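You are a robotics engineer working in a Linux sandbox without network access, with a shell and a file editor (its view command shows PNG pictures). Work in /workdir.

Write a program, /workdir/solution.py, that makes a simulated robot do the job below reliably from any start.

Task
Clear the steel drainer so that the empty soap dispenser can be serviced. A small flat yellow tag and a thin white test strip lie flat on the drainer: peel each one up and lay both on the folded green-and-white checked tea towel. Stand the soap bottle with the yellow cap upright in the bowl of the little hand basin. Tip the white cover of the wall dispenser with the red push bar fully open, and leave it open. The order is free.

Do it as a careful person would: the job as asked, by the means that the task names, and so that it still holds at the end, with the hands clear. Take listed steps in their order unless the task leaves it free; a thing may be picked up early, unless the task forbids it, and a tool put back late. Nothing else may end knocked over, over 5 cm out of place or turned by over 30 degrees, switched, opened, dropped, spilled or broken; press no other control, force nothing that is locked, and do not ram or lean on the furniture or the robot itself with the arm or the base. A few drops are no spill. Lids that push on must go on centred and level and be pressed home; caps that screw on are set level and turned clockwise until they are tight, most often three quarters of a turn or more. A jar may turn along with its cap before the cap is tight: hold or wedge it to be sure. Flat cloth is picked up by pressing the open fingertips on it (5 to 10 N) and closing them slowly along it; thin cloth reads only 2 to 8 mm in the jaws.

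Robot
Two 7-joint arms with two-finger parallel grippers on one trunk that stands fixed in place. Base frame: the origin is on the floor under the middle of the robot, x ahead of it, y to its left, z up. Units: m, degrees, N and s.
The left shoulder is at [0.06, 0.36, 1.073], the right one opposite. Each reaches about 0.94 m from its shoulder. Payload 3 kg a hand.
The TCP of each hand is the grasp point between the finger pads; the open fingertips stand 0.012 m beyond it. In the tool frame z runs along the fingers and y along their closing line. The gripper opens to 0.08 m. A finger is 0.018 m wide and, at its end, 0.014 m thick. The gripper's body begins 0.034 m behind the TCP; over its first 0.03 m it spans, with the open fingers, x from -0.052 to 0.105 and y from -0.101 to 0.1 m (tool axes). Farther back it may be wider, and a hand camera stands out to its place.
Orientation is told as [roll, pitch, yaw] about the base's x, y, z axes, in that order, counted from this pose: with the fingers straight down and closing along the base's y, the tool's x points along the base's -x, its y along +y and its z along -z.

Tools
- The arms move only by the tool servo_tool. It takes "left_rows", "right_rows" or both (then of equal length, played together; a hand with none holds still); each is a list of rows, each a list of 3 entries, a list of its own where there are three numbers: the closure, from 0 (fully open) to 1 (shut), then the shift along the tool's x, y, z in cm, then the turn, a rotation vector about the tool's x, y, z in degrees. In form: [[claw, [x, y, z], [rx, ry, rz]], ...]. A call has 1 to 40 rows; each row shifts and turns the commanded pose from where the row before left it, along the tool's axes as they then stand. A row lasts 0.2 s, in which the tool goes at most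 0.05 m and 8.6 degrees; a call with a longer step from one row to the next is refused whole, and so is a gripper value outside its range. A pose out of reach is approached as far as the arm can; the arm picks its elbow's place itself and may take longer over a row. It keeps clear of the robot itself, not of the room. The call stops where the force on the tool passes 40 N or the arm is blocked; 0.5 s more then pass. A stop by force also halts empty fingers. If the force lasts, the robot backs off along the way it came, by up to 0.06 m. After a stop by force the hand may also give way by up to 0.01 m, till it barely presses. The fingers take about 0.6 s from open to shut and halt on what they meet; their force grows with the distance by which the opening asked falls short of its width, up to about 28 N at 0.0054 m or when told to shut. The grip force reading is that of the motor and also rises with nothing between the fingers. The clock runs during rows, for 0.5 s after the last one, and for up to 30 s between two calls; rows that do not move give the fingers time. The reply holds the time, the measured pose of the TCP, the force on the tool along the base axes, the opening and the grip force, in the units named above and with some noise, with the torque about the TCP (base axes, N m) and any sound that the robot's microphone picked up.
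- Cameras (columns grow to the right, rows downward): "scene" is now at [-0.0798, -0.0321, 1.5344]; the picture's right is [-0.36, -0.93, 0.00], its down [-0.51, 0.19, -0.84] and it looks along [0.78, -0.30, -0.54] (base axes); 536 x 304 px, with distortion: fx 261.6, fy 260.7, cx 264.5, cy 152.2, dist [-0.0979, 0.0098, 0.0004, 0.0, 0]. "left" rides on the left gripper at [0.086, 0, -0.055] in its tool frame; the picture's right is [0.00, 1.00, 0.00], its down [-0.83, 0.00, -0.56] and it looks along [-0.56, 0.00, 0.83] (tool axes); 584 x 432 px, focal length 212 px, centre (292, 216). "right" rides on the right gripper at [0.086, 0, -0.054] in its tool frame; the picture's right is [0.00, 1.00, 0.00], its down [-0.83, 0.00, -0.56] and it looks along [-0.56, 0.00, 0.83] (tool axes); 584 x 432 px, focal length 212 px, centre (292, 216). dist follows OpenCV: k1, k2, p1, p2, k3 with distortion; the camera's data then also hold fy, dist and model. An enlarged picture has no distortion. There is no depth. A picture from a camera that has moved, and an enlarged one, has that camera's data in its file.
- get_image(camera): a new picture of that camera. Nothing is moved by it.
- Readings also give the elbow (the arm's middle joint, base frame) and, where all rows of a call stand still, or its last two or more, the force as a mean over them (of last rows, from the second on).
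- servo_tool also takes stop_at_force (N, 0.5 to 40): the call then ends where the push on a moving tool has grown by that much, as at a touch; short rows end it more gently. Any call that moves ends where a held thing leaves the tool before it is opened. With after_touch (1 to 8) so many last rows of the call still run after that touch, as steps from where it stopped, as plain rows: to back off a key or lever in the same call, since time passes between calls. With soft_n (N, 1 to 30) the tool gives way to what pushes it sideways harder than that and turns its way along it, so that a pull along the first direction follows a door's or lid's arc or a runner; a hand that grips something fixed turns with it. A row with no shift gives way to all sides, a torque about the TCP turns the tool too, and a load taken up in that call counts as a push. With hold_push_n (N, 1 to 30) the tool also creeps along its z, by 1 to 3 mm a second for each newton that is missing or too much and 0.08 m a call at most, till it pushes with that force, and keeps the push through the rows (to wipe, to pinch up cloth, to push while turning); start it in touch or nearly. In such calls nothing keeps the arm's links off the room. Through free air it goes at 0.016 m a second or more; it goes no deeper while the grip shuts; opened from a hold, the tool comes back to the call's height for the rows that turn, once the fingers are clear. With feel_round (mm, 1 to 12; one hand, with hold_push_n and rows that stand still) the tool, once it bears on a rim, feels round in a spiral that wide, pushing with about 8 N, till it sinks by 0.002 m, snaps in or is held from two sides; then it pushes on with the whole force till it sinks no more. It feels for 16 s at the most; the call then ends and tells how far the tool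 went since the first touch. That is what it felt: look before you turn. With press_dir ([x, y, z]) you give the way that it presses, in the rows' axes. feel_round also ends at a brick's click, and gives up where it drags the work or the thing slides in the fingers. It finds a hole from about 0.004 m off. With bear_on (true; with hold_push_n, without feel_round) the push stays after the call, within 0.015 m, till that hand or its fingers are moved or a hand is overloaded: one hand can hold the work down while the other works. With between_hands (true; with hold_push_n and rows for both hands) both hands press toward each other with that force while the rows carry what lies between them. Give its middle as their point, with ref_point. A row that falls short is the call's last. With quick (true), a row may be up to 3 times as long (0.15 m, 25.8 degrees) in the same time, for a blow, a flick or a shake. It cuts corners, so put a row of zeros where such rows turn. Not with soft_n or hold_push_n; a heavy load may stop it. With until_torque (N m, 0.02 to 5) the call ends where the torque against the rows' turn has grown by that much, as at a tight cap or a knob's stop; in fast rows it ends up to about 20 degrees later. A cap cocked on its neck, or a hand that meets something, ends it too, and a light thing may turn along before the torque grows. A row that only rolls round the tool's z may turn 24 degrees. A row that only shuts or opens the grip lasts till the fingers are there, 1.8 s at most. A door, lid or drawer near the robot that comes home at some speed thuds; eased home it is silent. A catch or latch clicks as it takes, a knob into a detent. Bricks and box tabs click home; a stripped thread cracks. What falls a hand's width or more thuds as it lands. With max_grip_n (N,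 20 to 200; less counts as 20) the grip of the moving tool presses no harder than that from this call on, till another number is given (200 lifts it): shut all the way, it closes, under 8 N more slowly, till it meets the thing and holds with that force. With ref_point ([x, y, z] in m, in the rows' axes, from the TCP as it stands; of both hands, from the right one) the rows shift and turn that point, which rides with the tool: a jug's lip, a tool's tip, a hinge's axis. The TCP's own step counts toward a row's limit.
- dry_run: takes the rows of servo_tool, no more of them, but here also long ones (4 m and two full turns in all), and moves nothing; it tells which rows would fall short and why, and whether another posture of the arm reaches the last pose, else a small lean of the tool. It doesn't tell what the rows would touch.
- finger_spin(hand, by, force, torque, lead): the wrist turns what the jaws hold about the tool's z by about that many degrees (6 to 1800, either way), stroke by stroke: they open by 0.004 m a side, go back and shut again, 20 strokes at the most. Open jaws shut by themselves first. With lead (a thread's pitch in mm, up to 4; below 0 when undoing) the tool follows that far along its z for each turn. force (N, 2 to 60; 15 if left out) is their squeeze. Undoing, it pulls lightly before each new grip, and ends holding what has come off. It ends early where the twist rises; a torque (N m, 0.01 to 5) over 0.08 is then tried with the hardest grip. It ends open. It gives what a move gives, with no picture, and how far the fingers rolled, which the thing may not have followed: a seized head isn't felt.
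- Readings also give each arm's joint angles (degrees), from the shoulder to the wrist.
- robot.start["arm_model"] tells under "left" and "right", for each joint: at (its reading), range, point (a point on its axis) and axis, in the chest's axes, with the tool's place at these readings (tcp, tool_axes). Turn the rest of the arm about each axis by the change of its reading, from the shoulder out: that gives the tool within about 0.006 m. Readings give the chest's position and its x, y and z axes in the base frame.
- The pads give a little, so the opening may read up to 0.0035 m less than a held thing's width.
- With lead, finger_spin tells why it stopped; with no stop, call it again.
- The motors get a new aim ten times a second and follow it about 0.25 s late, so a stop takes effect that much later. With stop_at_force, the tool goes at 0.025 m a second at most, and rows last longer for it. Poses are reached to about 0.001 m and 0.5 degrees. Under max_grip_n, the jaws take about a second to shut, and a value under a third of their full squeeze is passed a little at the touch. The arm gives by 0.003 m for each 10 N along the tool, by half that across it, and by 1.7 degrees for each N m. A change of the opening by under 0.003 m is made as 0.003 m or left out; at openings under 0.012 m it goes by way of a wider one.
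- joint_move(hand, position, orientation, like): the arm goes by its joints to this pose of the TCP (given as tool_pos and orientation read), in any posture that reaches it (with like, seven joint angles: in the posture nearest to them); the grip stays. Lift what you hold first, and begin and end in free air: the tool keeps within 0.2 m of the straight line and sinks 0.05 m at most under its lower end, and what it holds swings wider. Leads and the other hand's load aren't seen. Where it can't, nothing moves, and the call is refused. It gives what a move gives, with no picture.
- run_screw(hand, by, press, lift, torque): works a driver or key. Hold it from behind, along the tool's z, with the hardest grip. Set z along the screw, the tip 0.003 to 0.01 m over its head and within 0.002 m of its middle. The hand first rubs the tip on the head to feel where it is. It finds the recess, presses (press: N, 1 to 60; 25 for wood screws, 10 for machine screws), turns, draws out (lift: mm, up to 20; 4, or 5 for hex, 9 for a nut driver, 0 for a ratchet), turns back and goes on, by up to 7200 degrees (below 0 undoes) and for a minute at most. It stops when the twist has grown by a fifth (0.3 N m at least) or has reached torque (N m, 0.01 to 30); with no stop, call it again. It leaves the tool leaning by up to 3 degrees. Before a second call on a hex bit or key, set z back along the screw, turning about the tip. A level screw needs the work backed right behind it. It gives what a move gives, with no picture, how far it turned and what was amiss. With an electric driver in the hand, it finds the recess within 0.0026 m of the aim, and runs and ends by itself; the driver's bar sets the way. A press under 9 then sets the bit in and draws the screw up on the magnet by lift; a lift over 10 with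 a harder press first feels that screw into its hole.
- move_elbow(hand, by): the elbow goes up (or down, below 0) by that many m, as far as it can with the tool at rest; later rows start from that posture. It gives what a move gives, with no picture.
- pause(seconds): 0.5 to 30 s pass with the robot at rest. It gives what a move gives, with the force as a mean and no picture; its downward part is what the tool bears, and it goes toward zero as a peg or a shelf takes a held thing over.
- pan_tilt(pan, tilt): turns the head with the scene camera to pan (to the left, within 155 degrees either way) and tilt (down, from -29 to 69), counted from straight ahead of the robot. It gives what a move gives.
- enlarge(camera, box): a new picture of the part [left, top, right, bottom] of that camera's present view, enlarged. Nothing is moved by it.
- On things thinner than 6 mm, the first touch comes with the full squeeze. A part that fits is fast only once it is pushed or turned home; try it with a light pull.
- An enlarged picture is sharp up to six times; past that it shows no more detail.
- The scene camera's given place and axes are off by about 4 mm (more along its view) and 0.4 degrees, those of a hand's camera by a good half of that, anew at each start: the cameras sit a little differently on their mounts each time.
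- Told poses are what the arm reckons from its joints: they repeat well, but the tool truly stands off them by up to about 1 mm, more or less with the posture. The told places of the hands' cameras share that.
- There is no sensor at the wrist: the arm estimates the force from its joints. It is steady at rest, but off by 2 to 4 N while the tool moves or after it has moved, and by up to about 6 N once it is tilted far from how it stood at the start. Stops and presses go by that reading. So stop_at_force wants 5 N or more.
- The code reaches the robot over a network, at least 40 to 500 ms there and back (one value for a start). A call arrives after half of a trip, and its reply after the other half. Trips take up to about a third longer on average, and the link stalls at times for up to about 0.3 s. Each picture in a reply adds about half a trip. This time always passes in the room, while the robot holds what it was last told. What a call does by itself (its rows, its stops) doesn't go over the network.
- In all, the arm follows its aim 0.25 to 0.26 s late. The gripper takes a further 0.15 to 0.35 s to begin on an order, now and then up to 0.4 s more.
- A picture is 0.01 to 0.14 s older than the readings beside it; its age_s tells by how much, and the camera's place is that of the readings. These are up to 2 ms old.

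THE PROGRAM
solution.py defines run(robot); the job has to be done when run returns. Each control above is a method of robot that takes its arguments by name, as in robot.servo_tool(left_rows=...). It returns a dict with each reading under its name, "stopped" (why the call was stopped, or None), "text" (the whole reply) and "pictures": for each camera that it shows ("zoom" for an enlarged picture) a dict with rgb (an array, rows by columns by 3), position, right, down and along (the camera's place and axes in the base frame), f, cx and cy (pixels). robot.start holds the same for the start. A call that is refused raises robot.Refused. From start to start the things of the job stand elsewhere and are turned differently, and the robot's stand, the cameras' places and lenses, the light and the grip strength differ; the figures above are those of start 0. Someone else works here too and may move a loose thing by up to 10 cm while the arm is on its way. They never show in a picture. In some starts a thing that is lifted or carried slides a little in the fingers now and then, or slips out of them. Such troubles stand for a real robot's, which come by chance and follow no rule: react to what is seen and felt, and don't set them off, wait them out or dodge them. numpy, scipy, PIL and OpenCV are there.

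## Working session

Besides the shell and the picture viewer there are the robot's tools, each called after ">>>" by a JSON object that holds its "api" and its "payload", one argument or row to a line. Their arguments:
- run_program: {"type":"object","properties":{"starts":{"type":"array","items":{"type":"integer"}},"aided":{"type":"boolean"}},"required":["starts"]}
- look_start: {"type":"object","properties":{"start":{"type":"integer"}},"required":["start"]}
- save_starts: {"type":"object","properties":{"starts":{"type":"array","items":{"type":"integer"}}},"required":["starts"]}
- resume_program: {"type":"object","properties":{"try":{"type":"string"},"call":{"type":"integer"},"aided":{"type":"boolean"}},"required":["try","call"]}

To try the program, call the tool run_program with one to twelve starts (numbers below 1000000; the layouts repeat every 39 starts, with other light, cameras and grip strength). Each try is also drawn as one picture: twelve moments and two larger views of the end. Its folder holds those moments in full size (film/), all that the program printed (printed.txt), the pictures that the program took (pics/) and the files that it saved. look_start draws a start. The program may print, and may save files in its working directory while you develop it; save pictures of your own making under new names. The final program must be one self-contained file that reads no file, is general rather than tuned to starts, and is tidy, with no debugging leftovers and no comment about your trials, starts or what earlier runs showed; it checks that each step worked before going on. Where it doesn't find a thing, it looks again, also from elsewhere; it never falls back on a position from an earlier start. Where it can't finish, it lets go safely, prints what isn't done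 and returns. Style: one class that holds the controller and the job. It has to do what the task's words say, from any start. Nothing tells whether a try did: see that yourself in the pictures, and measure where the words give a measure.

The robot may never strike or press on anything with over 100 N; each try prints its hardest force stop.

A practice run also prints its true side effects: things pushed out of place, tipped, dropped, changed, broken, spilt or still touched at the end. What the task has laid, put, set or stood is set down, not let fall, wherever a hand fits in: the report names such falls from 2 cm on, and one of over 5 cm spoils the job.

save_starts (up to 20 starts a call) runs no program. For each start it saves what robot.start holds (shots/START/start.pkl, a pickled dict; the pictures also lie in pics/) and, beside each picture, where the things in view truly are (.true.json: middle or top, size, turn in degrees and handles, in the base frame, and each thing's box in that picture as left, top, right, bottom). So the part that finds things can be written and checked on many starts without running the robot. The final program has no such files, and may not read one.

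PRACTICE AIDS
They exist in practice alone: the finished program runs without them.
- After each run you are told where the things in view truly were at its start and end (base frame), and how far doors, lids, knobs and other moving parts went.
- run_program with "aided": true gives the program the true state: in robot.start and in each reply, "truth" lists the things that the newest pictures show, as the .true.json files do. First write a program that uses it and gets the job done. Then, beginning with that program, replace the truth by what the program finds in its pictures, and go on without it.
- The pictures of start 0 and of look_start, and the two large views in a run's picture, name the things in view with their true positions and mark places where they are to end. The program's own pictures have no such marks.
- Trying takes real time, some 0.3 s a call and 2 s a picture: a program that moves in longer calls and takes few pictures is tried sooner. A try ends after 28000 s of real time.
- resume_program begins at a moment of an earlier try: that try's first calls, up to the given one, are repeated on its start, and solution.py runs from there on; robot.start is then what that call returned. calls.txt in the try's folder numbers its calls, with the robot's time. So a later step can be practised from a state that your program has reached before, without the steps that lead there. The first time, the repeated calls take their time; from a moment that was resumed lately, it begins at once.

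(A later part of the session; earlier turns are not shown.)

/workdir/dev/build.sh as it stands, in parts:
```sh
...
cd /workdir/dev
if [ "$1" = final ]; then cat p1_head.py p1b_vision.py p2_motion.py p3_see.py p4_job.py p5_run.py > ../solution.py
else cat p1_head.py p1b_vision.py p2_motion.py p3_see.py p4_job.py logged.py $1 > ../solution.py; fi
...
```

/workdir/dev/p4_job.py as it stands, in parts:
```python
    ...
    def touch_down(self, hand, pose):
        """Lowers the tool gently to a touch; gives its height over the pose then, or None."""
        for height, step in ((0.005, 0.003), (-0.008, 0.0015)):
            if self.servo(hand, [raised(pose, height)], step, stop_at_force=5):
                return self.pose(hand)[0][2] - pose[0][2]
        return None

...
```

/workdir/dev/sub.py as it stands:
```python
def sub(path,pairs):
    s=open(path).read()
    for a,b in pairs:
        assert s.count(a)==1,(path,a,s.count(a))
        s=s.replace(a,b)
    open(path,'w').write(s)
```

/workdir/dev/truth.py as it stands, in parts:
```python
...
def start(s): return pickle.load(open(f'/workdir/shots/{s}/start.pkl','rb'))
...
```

View /workdir/view/e.png

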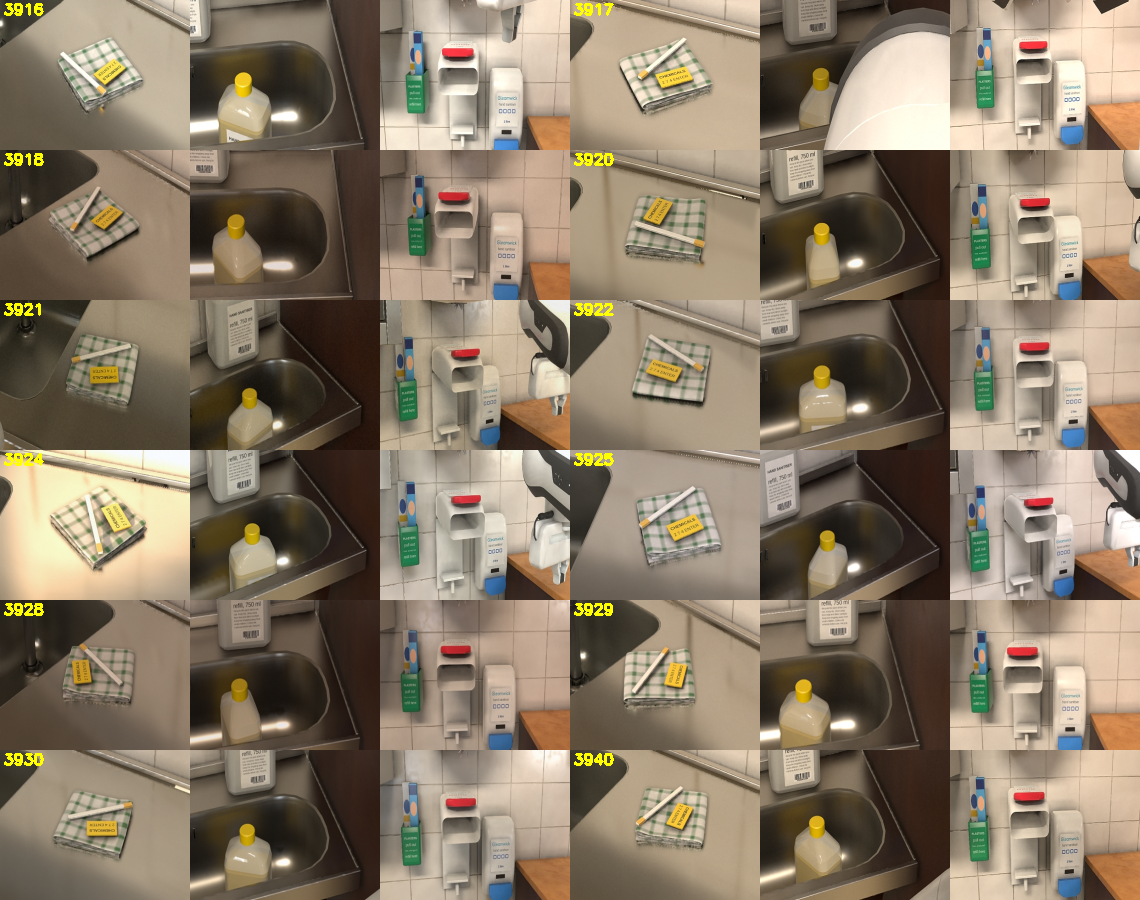

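>>> {"api": "run_program", "payload": {
  "starts": [3921],
  "aided": true
}}

```text
start 3921: the program ran to its end; ended at 243 s after 158 calls; force stops 0; side effects: none; picture: runs/052_start3921/film.png
truly, at the start (base frame, m): plastic code tag middle [0.324, 0.103, 0.913], turned 108.0 degrees; folded tea towel middle [0.493, 0.263, 0.92], turned -171.0 degrees; sanitiser test stick middle [0.422, -0.009, 0.914], turned 155.0 degrees; hand soap refill middle [0.754, -0.06, 0.984], turned -40.0 degrees; hand soap dispenser cover middle [0.879, -0.408, 1.306], turned to 0.0 degrees (shut 0.0, open 85.0); one-litre jug middle [0.768, 0.313, 1.601], turned -139.0 degrees
truly, at the end (base frame, m): plastic code tag middle [0.462, 0.247, 0.93], turned 114.0 degrees; folded tea towel middle [0.493, 0.263, 0.92], turned -171.0 degrees; sanitiser test stick middle [0.507, 0.287, 0.931], turned 143.0 degrees; hand soap refill middle [0.765, -0.514, 0.852], turned -75.0 degrees; hand soap dispenser cover middle [0.84, -0.408, 1.448], turned to 85.0 degrees (shut 0.0, open 85.0); hand soap push bar middle [0.712, -0.408, 1.475], slid to -0.0 (shut 0.0, open 0.012); hand sanitiser dispenser cover middle [0.879, -0.586, 1.306], turned to 0.0 degrees (shut 0.0, open 85.0); hand sanitiser push bar middle [0.841, -0.586, 1.18], slid to -0.0 (shut 0.0, open 0.012)
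truly, parts that move: hand soap dispenser cover turns from 0 (shut) to 85 (open) degrees: 0 at the start, 0 to 85 on the way, 85 at the end; hand sanitiser dispenser cover turns from 0 (shut) to 85 (open) degrees: 0 at the start, 0 to 0 on the way, 0 at the end; hand soap push bar slides from 0 (shut) to 12 (open) mm: -0 at the start, -0 to -0 on the way, -0 at the end; hand sanitiser push bar slides from 0 (shut) to 12 (open) mm: -0 at the start, -0 to -0 on the way, -0 at the end; sink tap spout turns from 0 (shut) to 88 (open) degrees: 0 at the start, 0 to 0 on the way, 0 at the end; sink tap lever turns from 0 (shut) to 30 (open) degrees: -0 at the start, -0 to -0 on the way, -0 at the end
The job is done.
room err [ 4.4 -4.5] yaw -0.36 -> [ 0.6 -1. ]  -> [ 0.2 -0.6]  | []
```

```bash
cd /workdir; grep -n "stops so far" -r runs/*/printed.txt | head -3; cat > solution.py <<'E'
def run(robot):
    print('\n'.join(l for l in robot.start['text'].split('\n') if 'joint' not in l and 'chest' not in l and 'elbow' not in l))
E
```

```text
runs/007_start7/printed.txt:3:go t 8.4 right room [-0.1473 -0.0015  1.1312] err [-59.3  -1.5   1.2] ori [-34.3, -89.9, 34.0] F [0.3, -1.0, 0.0] gap 0.0 27.1 q [125.6, -54.9, -98.0, 110.9, -163.4, 51.5, 113.2] stop stopped in row 3 (right hand): the arm was blocked; the commanded pose is now the measured one ['the right forearm leant on something, up to 53 N', 'stops so far: 1']
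runs/007_start7/printed.txt:4:go t 10.2 right room [-1.4640e-01 -7.0000e-04  1.1317e+00] err [-58.4  -0.7 -23.3] ori [-31.8, -89.9, 31.5] F [0.7, -0.2, 0.6] gap 0.0 27.5 q [125.9, -54.9, -98.1, 110.7, -163.3, 51.5, 113.1] stop stopped in row 3 (right hand): the arm was blocked; the commanded pose is now the measured one ['the right forearm leant on something, up to 15 N', 'stops so far: 2']
runs/007_start7/printed.txt:5:go t 12.2 right room [-0.1547  0.0066  1.1312] err [-62.4   6.6 -14.4] ori [-33.9, -89.9, 33.5] F [1.0, 0.1, 1.1] gap 0.0 27.2 q [125.5, -54.5, -97.4, 112.5, -162.8, 53.0, 113.3] stop stopped in row 2 (right hand): the arm was blocked (forearm on something outside); the commanded pose is now the measured one ['the right forearm leant on something, up to 33 N', 'hardest press of base, trunk or arm so far: 32 N', 'stops so far: 3']
```

>>> {"api": "resume_program", "payload": {
  "try": "051_start3921",
  "call": 106
}}

```text
start 3921: the program ran to its end; ended at 164 s after 0 calls; force stops 0; side effects: none; picture: runs/053_start3921/film.png
truly, at the start (base frame, m): plastic code tag middle [0.324, 0.103, 0.913], turned 108.0 degrees; folded tea towel middle [0.493, 0.263, 0.92], turned -171.0 degrees; sanitiser test stick middle [0.422, -0.009, 0.914], turned 155.0 degrees; hand soap refill middle [0.754, -0.06, 0.984], turned -40.0 degrees; hand soap dispenser cover middle [0.879, -0.408, 1.306], turned to 0.0 degrees (shut 0.0, open 85.0); one-litre jug middle [0.768, 0.313, 1.601], turned -139.0 degrees
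truly, at the end (base frame, m): plastic code tag middle [0.463, 0.248, 0.93], turned 114.0 degrees; folded tea towel middle [0.493, 0.263, 0.92], turned -171.0 degrees; sanitiser test stick middle [0.362, 0.01, 0.914], turned 154.0 degrees; hand soap refill middle [0.765, -0.513, 0.852], turned -75.0 degrees; hand soap dispenser cover middle [0.879, -0.408, 1.306], turned to 0.0 degrees (shut 0.0, open 85.0); hand sanitiser dispenser cover middle [0.879, -0.586, 1.306], turned to 0.0 degrees (shut 0.0, open 85.0); hand sanitiser push bar middle [0.841, -0.586, 1.18], slid to -0.0 (shut 0.0, open 0.012)
truly, parts that move: hand soap dispenser cover turns from 0 (shut) to 85 (open) degrees: 0 at the start, 0 to 0 on the way, 0 at the end; hand sanitiser dispenser cover turns from 0 (shut) to 85 (open) degrees: 0 at the start, 0 to 0 on the way, 0 at the end; hand soap push bar slides from 0 (shut) to 12 (open) mm: -0 at the start, -0 to -0 on the way, -0 at the end; hand sanitiser push bar slides from 0 (shut) to 12 (open) mm: -0 at the start, -0 to -0 on the way, -0 at the end; sink tap spout turns from 0 (shut) to 88 (open) degrees: 0 at the start, 0 to 0 on the way, 0 at the end; sink tap lever turns from 0 (shut) to 30 (open) degrees: -0 at the start, -0 to -0 on the way, -0 at the end
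t: 164.2
left_tool_pos: [0.4229, -0.0098, 1.0796]
left_orientation: [-0.2, 0.1, -24.3]
left_force: [-0.9, -0.3, 1.1]
left_torque: [0.06, -0.09, -0.04]
left_finger_gap: 0.0257
left_finger_force: 0.0
right_tool_pos: [0.4378, -0.5768, 1.3709]
right_orientation: [0.1, -0.1, 0.0]
right_force: [1.5, 0.9, 3.4]
right_torque: [-0.28, 0.3, -0.02]
right_finger_gap: 0.0499
right_finger_force: 0.1
head pan, tilt: [-5.3, 49.7]
```

>>> {"api": "resume_program", "payload": {
  "try": "051_start3921",
  "call": 141
}}

```text
start 3921: the program ran to its end; ended at 215 s after 0 calls; force stops 1, the hardest at 40 N; side effects: none; picture: runs/054_start3921/film.png
truly, at the start (base frame, m): plastic code tag middle [0.324, 0.103, 0.913], turned 108.0 degrees; folded tea towel middle [0.493, 0.263, 0.92], turned -171.0 degrees; sanitiser test stick middle [0.422, -0.009, 0.914], turned 155.0 degrees; hand soap refill middle [0.754, -0.06, 0.984], turned -40.0 degrees; hand soap dispenser cover middle [0.879, -0.408, 1.306], turned to 0.0 degrees (shut 0.0, open 85.0); one-litre jug middle [0.768, 0.313, 1.601], turned -139.0 degrees
truly, at the end (base frame, m): plastic code tag middle [0.463, 0.248, 0.93], turned 114.0 degrees; folded tea towel middle [0.493, 0.263, 0.92], turned -171.0 degrees; sanitiser test stick middle [0.513, 0.276, 0.931], turned 128.0 degrees; hand soap refill middle [0.765, -0.513, 0.852], turned -75.0 degrees; hand soap dispenser cover middle [0.879, -0.408, 1.306], turned to 0.0 degrees (shut 0.0, open 85.0); hand sanitiser dispenser cover middle [0.879, -0.586, 1.306], turned to 0.0 degrees (shut 0.0, open 85.0); hand sanitiser push bar middle [0.841, -0.586, 1.18], slid to -0.0 (shut 0.0, open 0.012)
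truly, parts that move: hand soap dispenser cover turns from 0 (shut) to 85 (open) degrees: 0 at the start, 0 to 0 on the way, 0 at the end; hand sanitiser dispenser cover turns from 0 (shut) to 85 (open) degrees: 0 at the start, 0 to 0 on the way, 0 at the end; hand sanitiser push bar slides from 0 (shut) to 12 (open) mm: -0 at the start, -0 to -0 on the way, -0 at the end
taken
```

>>> {"api": "resume_program", "payload": {
  "try": "051_start3921",
  "call": 168
}}

```text
start 3921: the program ran to its end; ended at 262 s after 0 calls; force stops 0; side effects: soap unit pump is still touched; picture: runs/055_start3921/film.png
truly, at the start (base frame, m): plastic code tag middle [0.324, 0.103, 0.913], turned 108.0 degrees; folded tea towel middle [0.493, 0.263, 0.92], turned -171.0 degrees; sanitiser test stick middle [0.422, -0.009, 0.914], turned 155.0 degrees; hand soap refill middle [0.754, -0.06, 0.984], turned -40.0 degrees; hand soap dispenser cover middle [0.879, -0.408, 1.306], turned to 0.0 degrees (shut 0.0, open 85.0); one-litre jug middle [0.768, 0.313, 1.601], turned -139.0 degrees
truly, at the end (base frame, m): plastic code tag middle [0.463, 0.248, 0.93], turned 114.0 degrees; folded tea towel middle [0.493, 0.263, 0.92], turned -171.0 degrees; sanitiser test stick middle [0.513, 0.276, 0.931], turned 128.0 degrees; hand soap refill middle [0.765, -0.513, 0.852], turned -75.0 degrees; hand soap dispenser cover middle [0.84, -0.408, 1.448], turned to 85.0 degrees (shut 0.0, open 85.0); hand soap push bar middle [0.712, -0.408, 1.475], slid to -0.0 (shut 0.0, open 0.012); blue plaster pack middle [0.878, -0.242, 1.397], turned -90.0 degrees; hand sanitiser dispenser cover middle [0.879, -0.586, 1.306], turned to 0.0 degrees (shut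 0.0, open 85.0); wound wipe pack middle [0.915, -0.213, 1.398], turned -90.0 degrees; hand sanitiser push bar middle [0.841, -0.586, 1.18], slid to -0.0 (shut 0.0, open 0.012)
truly, parts that move: hand soap dispenser cover turns from 0 (shut) to 85 (open) degrees: 0 at the start, 0 to 85 on the way, 85 at the end; hand sanitiser dispenser cover turns from 0 (shut) to 85 (open) degrees: 0 at the start, 0 to 0 on the way, 0 at the end; hand sanitiser push bar slides from 0 (shut) to 12 (open) mm: -0 at the start, -0 to -0 on the way, -0 at the end; hand soap push bar slides from 0 (shut) to 12 (open) mm: -0 at the start, -0 to -0 on the way, -0 at the end
t: 262.4
left_tool_pos: [0.0613, 0.8296, 1.2743]
left_orientation: [0.0, -0.2, 59.8]
left_force: [1.4, -1.1, 0.1]
left_torque: [0.09, 0.41, 0.02]
left_finger_gap: 0.0198
left_finger_force: 0.0
right_tool_pos: [0.6818, -0.407, 1.4585]
right_orientation: [-165.5, 90.0, -9.8]
right_force: [-1.0, -0.2, 2.1]
right_torque: [-0.37, 0.36, -0.05]
right_finger_gap: 0.0
right_finger_force: 26.9
head pan, tilt: [21.1, 42.5]
stops so far: 1, the hardest at 40 N
stopped in row 15 (right hand): the force on the tool changed by as much as was asked; the commanded pose now lies on the row's line, as far along as the tool got
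```

>>> {"api": "resume_program", "payload": {
  "try": "051_start3921",
  "call": 125
}}

```text
start 3921: the program ran to its end; ended at 193 s after 0 calls; force stops 0; side effects: none; picture: runs/056_start3921/film.png
truly, at the start (base frame, m): plastic code tag middle [0.324, 0.103, 0.913], turned 108.0 degrees; folded tea towel middle [0.493, 0.263, 0.92], turned -171.0 degrees; sanitiser test stick middle [0.422, -0.009, 0.914], turned 155.0 degrees; hand soap refill middle [0.754, -0.06, 0.984], turned -40.0 degrees; hand soap dispenser cover middle [0.879, -0.408, 1.306], turned to 0.0 degrees (shut 0.0, open 85.0); one-litre jug middle [0.768, 0.313, 1.601], turned -139.0 degrees
truly, at the end (base frame, m): plastic code tag middle [0.463, 0.248, 0.93], turned 114.0 degrees; folded tea towel middle [0.493, 0.263, 0.92], turned -171.0 degrees; sanitiser test stick middle [0.362, 0.01, 0.914], turned 154.0 degrees; hand soap refill middle [0.765, -0.513, 0.852], turned -75.0 degrees; hand soap dispenser cover middle [0.879, -0.408, 1.306], turned to 0.0 degrees (shut 0.0, open 85.0); hand sanitiser dispenser cover middle [0.879, -0.586, 1.306], turned to 0.0 degrees (shut 0.0, open 85.0); hand sanitiser push bar middle [0.841, -0.586, 1.18], slid to -0.0 (shut 0.0, open 0.012)
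truly, parts that move: hand soap dispenser cover turns from 0 (shut) to 85 (open) degrees: 0 at the start, 0 to 0 on the way, 0 at the end; hand sanitiser dispenser cover turns from 0 (shut) to 85 (open) degrees: 0 at the start, 0 to 0 on the way, 0 at the end; hand sanitiser push bar slides from 0 (shut) to 12 (open) mm: -0 at the start, -0 to -0 on the way, -0 at the end
t: 192.8
left_tool_pos: [0.3613, 0.0097, 1.0242]
left_orientation: [0.2, 0.0, -24.9]
left_force: [-0.7, -1.6, 0.2]
left_mean force: [-0.72, -1.6, 0.26]
left_torque: [0.24, 0.14, 0.14]
left_finger_gap: 0.0257
left_finger_force: 0.0
right_tool_pos: [0.4378, -0.5767, 1.3709]
right_orientation: [0.1, -0.1, 0.0]
right_force: [0.7, 0.9, 3.6]
right_mean force: [0.68, 1.0, 3.55]
right_torque: [-0.16, 0.04, -0.13]
right_finger_gap: 0.0499
right_finger_force: 0.0
head pan, tilt: [0.7, 54.3]
```

>>> {"api": "resume_program", "payload": {
  "try": "051_start3921",
  "call": 133
}}

```text
start 3921: the program ran to its end; ended at 203 s after 0 calls; force stops 1, the hardest at 40 N; side effects: test stick is still touched; picture: runs/057_start3921/film.png
truly, at the start (base frame, m): plastic code tag middle [0.324, 0.103, 0.913], turned 108.0 degrees; folded tea towel middle [0.493, 0.263, 0.92], turned -171.0 degrees; sanitiser test stick middle [0.422, -0.009, 0.914], turned 155.0 degrees; hand soap refill middle [0.754, -0.06, 0.984], turned -40.0 degrees; hand soap dispenser cover middle [0.879, -0.408, 1.306], turned to 0.0 degrees (shut 0.0, open 85.0); one-litre jug middle [0.768, 0.313, 1.601], turned -139.0 degrees
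truly, at the end (base frame, m): plastic code tag middle [0.463, 0.248, 0.93], turned 114.0 degrees; folded tea towel middle [0.493, 0.263, 0.92], turned -171.0 degrees; sanitiser test stick middle [0.361, 0.01, 0.948], turned 154.0 degrees; hand soap refill middle [0.765, -0.513, 0.852], turned -75.0 degrees; hand soap dispenser cover middle [0.879, -0.408, 1.306], turned to 0.0 degrees (shut 0.0, open 85.0); hand sanitiser dispenser cover middle [0.879, -0.586, 1.306], turned to 0.0 degrees (shut 0.0, open 85.0); hand sanitiser push bar middle [0.841, -0.586, 1.18], slid to -0.0 (shut 0.0, open 0.012)
truly, parts that move: hand soap dispenser cover turns from 0 (shut) to 85 (open) degrees: 0 at the start, 0 to 0 on the way, 0 at the end; hand sanitiser dispenser cover turns from 0 (shut) to 85 (open) degrees: 0 at the start, 0 to 0 on the way, 0 at the end; hand sanitiser push bar slides from 0 (shut) to 12 (open) mm: -0 at the start, -0 to -0 on the way, -0 at the end
t: 202.7
left_tool_pos: [0.364, 0.0088, 0.9589]
left_orientation: [0.1, -0.2, -26.5]
left_force: [0.6, -1.6, -1.0]
left_torque: [0.23, 0.35, 0.06]
left_finger_gap: 0.0087
left_finger_force: 35.1
right_tool_pos: [0.4378, -0.5766, 1.371]
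right_orientation: [0.1, -0.1, 0.0]
right_force: [-0.4, 0.2, 2.4]
right_torque: [-0.2, -0.04, -0.07]
right_finger_gap: 0.0499
right_finger_force: 0.1
head pan, tilt: [0.7, 54.3]
stops so far: 1, the hardest at 40 N
```

>>> {"api": "resume_program", "payload": {
  "try": "051_start3921",
  "call": 131
}}

```text
start 3921: the program ran to its end; ended at 200 s after 0 calls; force stops 1, the hardest at 40 N; side effects: none; picture: runs/058_start3921/film.png
truly, at the start (base frame, m): plastic code tag middle [0.324, 0.103, 0.913], turned 108.0 degrees; folded tea towel middle [0.493, 0.263, 0.92], turned -171.0 degrees; sanitiser test stick middle [0.422, -0.009, 0.914], turned 155.0 degrees; hand soap refill middle [0.754, -0.06, 0.984], turned -40.0 degrees; hand soap dispenser cover middle [0.879, -0.408, 1.306], turned to 0.0 degrees (shut 0.0, open 85.0); one-litre jug middle [0.768, 0.313, 1.601], turned -139.0 degrees
truly, at the end (base frame, m): plastic code tag middle [0.463, 0.248, 0.93], turned 114.0 degrees; folded tea towel middle [0.493, 0.263, 0.92], turned -171.0 degrees; sanitiser test stick middle [0.362, 0.01, 0.914], turned 154.0 degrees; hand soap refill middle [0.765, -0.513, 0.852], turned -75.0 degrees; hand soap dispenser cover middle [0.879, -0.408, 1.306], turned to 0.0 degrees (shut 0.0, open 85.0); hand sanitiser dispenser cover middle [0.879, -0.586, 1.306], turned to 0.0 degrees (shut 0.0, open 85.0); hand sanitiser push bar middle [0.841, -0.586, 1.18], slid to -0.0 (shut 0.0, open 0.012)
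truly, parts that move: hand soap dispenser cover turns from 0 (shut) to 85 (open) degrees: 0 at the start, 0 to 0 on the way, 0 at the end; hand sanitiser dispenser cover turns from 0 (shut) to 85 (open) degrees: 0 at the start, 0 to 0 on the way, 0 at the end; hand sanitiser push bar slides from 0 (shut) to 12 (open) mm: -0 at the start, -0 to -0 on the way, -0 at the end
t: 200.3
left_tool_pos: [0.3646, 0.0085, 0.9246]
left_orientation: [0.1, -0.2, -26.5]
left_force: [2.0, -0.7, 0.6]
left_torque: [0.09, 0.31, 0.29]
left_finger_gap: 0.0257
left_finger_force: 0.0
right_tool_pos: [0.4377, -0.5767, 1.371]
right_orientation: [0.1, -0.1, 0.0]
right_force: [-0.1, 0.2, 3.7]
right_torque: [-0.16, 0.0, -0.07]
right_finger_gap: 0.0499
right_finger_force: 0.1
head pan, tilt: [0.7, 54.3]
stops so far: 1, the hardest at 40 N
stopped in row 6 (left hand): the force on the tool passed its limit at 40 N (the readings are from after the stop); the commanded pose is now the measured one
```

>>> {"api": "resume_program", "payload": {
  "try": "051_start3921",
  "call": 132
}}

```text
start 3921: the program ran to its end; ended at 202 s after 0 calls; force stops 1, the hardest at 40 N; side effects: test stick is still touched; picture: runs/059_start3921/film.png
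truly, at the start (base frame, m): plastic code tag middle [0.324, 0.103, 0.913], turned 108.0 degrees; folded tea towel middle [0.493, 0.263, 0.92], turned -171.0 degrees; sanitiser test stick middle [0.422, -0.009, 0.914], turned 155.0 degrees; hand soap refill middle [0.754, -0.06, 0.984], turned -40.0 degrees; hand soap dispenser cover middle [0.879, -0.408, 1.306], turned to 0.0 degrees (shut 0.0, open 85.0); one-litre jug middle [0.768, 0.313, 1.601], turned -139.0 degrees
truly, at the end (base frame, m): plastic code tag middle [0.463, 0.248, 0.93], turned 114.0 degrees; folded tea towel middle [0.493, 0.263, 0.92], turned -171.0 degrees; sanitiser test stick middle [0.362, 0.01, 0.914], turned 154.0 degrees; hand soap refill middle [0.765, -0.513, 0.852], turned -75.0 degrees; hand soap dispenser cover middle [0.879, -0.408, 1.306], turned to 0.0 degrees (shut 0.0, open 85.0); hand sanitiser dispenser cover middle [0.879, -0.586, 1.306], turned to 0.0 degrees (shut 0.0, open 85.0); hand sanitiser push bar middle [0.841, -0.586, 1.18], slid to -0.0 (shut 0.0, open 0.012)
truly, parts that move: hand soap dispenser cover turns from 0 (shut) to 85 (open) degrees: 0 at the start, 0 to 0 on the way, 0 at the end; hand sanitiser dispenser cover turns from 0 (shut) to 85 (open) degrees: 0 at the start, 0 to 0 on the way, 0 at the end; hand sanitiser push bar slides from 0 (shut) to 12 (open) mm: -0 at the start, -0 to -0 on the way, -0 at the end
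t: 201.7
left_tool_pos: [0.3645, 0.0085, 0.9246]
left_orientation: [0.1, -0.2, -26.5]
left_force: [2.0, -0.7, 0.7]
left_mean force: [1.97, -0.68, 0.69]
left_torque: [0.09, 0.3, 0.27]
left_finger_gap: 0.0087
left_finger_force: 34.9
right_tool_pos: [0.4377, -0.5768, 1.3709]
right_orientation: [0.1, -0.1, 0.0]
right_force: [-0.1, 0.2, 3.7]
right_mean force: [-0.28, 0.19, 3.61]
right_torque: [-0.17, 0.01, -0.07]
right_finger_gap: 0.0499
right_finger_force: 0.0
head pan, tilt: [0.7, 54.3]
stops so far: 1, the hardest at 40 N
```

```bash
cd /workdir; cat > solution.py <<'E'
import numpy as np
def run(robot):
    s=robot.start; print(s['left_tool_pos']); z0=s['left_tool_pos'][2]; z=z0
    claw=1-0.0257/0.08
    rng=np.random.default_rng(0)
    for step in (0.15,0.1,0.06):
        out=[]
        for k in range(14):
            n=int(np.ceil(1.3/step))
            d=robot.servo_tool(left_rows=[[claw,[0,0,1.3/n],[0,0,0]]]*n,stop_at_force=5)
            out.append(('HARD' if 'passed its limit' in d['text'] else '')+'%.1f/%.0f'%(1000*(d['left_tool_pos'][2]-0.9246),d['left_force'][2]))
            up=100*(z0+rng.uniform(-0.001,0.001)-d['left_tool_pos'][2])
            d=robot.servo_tool(left_rows=[[claw,[0,0,-up/2],[0,0,0]]]*2)
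        print(step,*out)
E
```

```text
(no output)
```

>>> {"api": "resume_program", "payload": {
  "try": "051_start3921",
  "call": 130
}}

```text
start 3921: the program ran to its end; ended at 333 s after 84 calls; force stops 4, the hardest at 40 N; side effects: none; picture: runs/060_start3921/film.png
truly, at the start (base frame, m): plastic code tag middle [0.324, 0.103, 0.913], turned 108.0 degrees; folded tea towel middle [0.493, 0.263, 0.92], turned -171.0 degrees; sanitiser test stick middle [0.422, -0.009, 0.914], turned 155.0 degrees; hand soap refill middle [0.754, -0.06, 0.984], turned -40.0 degrees; hand soap dispenser cover middle [0.879, -0.408, 1.306], turned to 0.0 degrees (shut 0.0, open 85.0); one-litre jug middle [0.768, 0.313, 1.601], turned -139.0 degrees
truly, at the end (base frame, m): plastic code tag middle [0.463, 0.248, 0.93], turned 114.0 degrees; folded tea towel middle [0.493, 0.263, 0.92], turned -171.0 degrees; sanitiser test stick middle [0.362, 0.01, 0.914], turned 154.0 degrees; hand soap refill middle [0.765, -0.513, 0.852], turned -75.0 degrees; hand soap dispenser cover middle [0.879, -0.408, 1.306], turned to 0.0 degrees (shut 0.0, open 85.0); hand sanitiser dispenser cover middle [0.879, -0.586, 1.306], turned to 0.0 degrees (shut 0.0, open 85.0); hand sanitiser push bar middle [0.841, -0.586, 1.18], slid to -0.0 (shut 0.0, open 0.012)
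truly, parts that move: hand soap dispenser cover turns from 0 (shut) to 85 (open) degrees: 0 at the start, 0 to 0 on the way, 0 at the end; hand sanitiser dispenser cover turns from 0 (shut) to 85 (open) degrees: 0 at the start, 0 to 0 on the way, 0 at the end; hand sanitiser push bar slides from 0 (shut) to 12 (open) mm: -0 at the start, -0 to -0 on the way, -0 at the end
[0.3641, 0.0085, 0.9286]
0.15 -0.3/1 -0.2/-0 HARD-0.3/2 -0.4/0 -0.4/0 -0.1/0 -0.2/3 -0.1/0 -0.5/2 -0.3/2 -0.5/-0 HARD0.0/1 -0.2/2 HARD-0.1/1
0.1 -0.3/-0 -0.1/1 -0.4/-1 -0.3/1 -0.2/0 -0.3/2 -0.4/1 -0.2/1 -0.3/2 -0.3/1 -0.2/2 -0.3/3 -0.3/2 -0.4/-0
0.06 -0.3/4 -0.3/0 -0.3/1 HARD-0.4/2 -0.4/1 -0.3/-0 -0.2/2 -0.5/2 -0.4/0 -0.4/-0 -0.3/0 -0.3/1 -0.2/0 -0.4/2
```

```bash
cd /workdir; cat > solution.py <<'E'
import numpy as np
def run(robot):
    s=robot.start; z0=s['left_tool_pos'][2]
    claw=1-0.0257/0.08
    rng=np.random.default_rng(1)
    for step in (0.15,0.1,0.07,0.04):
        out=[]
        for k in range(40):
            n=int(np.ceil(1.3/step))
            d=robot.servo_tool(left_rows=[[claw,[0,0,1.3/n],[0,0,0]]]*n,stop_at_force=5)
            out.append('H' if 'passed its limit' in d['text'] else '.' if d['stopped'] else '?')
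            up=100*(z0+rng.uniform(-0.001,0.001)-d['left_tool_pos'][2])
            d=robot.servo_tool(left_rows=[[claw,[0,0,-up/2],[0,0,0]]]*2)
        print(step,''.join(out))
E
```

```text
(no output)
```

>>> {"api": "resume_program", "payload": {
  "try": "051_start3921",
  "call": 130
}}

```text
start 3921: the program ran to its end; ended at 762 s after 320 calls; force stops 3, the hardest at 40 N; side effects: none; picture: runs/061_start3921/film.png
truly, at the start (base frame, m): plastic code tag middle [0.324, 0.103, 0.913], turned 108.0 degrees; folded tea towel middle [0.493, 0.263, 0.92], turned -171.0 degrees; sanitiser test stick middle [0.422, -0.009, 0.914], turned 155.0 degrees; hand soap refill middle [0.754, -0.06, 0.984], turned -40.0 degrees; hand soap dispenser cover middle [0.879, -0.408, 1.306], turned to 0.0 degrees (shut 0.0, open 85.0); one-litre jug middle [0.768, 0.313, 1.601], turned -139.0 degrees
truly, at the end (base frame, m): plastic code tag middle [0.463, 0.248, 0.93], turned 114.0 degrees; folded tea towel middle [0.493, 0.263, 0.92], turned -171.0 degrees; sanitiser test stick middle [0.362, 0.01, 0.914], turned 154.0 degrees; hand soap refill middle [0.765, -0.513, 0.852], turned -75.0 degrees; hand soap dispenser cover middle [0.879, -0.408, 1.306], turned to 0.0 degrees (shut 0.0, open 85.0); hand sanitiser dispenser cover middle [0.879, -0.586, 1.306], turned to 0.0 degrees (shut 0.0, open 85.0); hand sanitiser push bar middle [0.841, -0.586, 1.18], slid to -0.0 (shut 0.0, open 0.012)
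truly, parts that move: hand soap dispenser cover turns from 0 (shut) to 85 (open) degrees: 0 at the start, 0 to 0 on the way, 0 at the end; hand sanitiser dispenser cover turns from 0 (shut) to 85 (open) degrees: 0 at the start, 0 to 0 on the way, 0 at the end; hand sanitiser push bar slides from 0 (shut) to 12 (open) mm: -0 at the start, -0 to -0 on the way, -0 at the end
0.15 ......H...H.........................H...
0.1 ........................................
0.07 ........................................
0.04 ........................................
```

```bash
cd /workdir/dev; PYTHONPATH=. python - <<'E'
from sub import sub
sub('p4_job.py',[("((0.005, 0.003), (-0.008, 0.0015))","((0.005, 0.003), (-0.008, 0.0008))")])
E
./build.sh final; diff ../solution.py final_v4.txt; cp ../solution.py final_v5.txt; mkdir -p v5; cp p*.py v5/; ls /workdir/runs | sed 's/.*start//' | sort -n | uniq | tr '\n' ' '
```

```text
1416 ../solution.py
1065c1065
<         for height, step in ((0.005, 0.003), (-0.008, 0.0008)):
---
>         for height, step in ((0.005, 0.003), (-0.008, 0.0015)):
0 1 2 3 4 5 6 7 8 9 10 11 12 13 14 15 16 17 18 19 20 21 22 23 24 25 26 27 28 29 30 31 32 33 34 35 36 37 38 44 101 122 131 137 138 146 149 205 309 413 517 1001 1002 1005 1006 1009 1013 1017 1021 1025 1029 1033 1037 2028 2029 2030 2031 2032 2033 2034 2035 2036 2037 2038 2039 2040 2041 2042 2043 2044 2045 2046 2047 2048 2049 2050 2051 2052 2053 2054 2055 2056 2057 2059 2060 2061 2063 2064 2065 3900 3901 3902 3904 3905 3906 3908 3909 3910 3912 3913 3914 3916 3917 3918 3920 3921 3922 3924 3925 3928 3929 3930 3940 
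```

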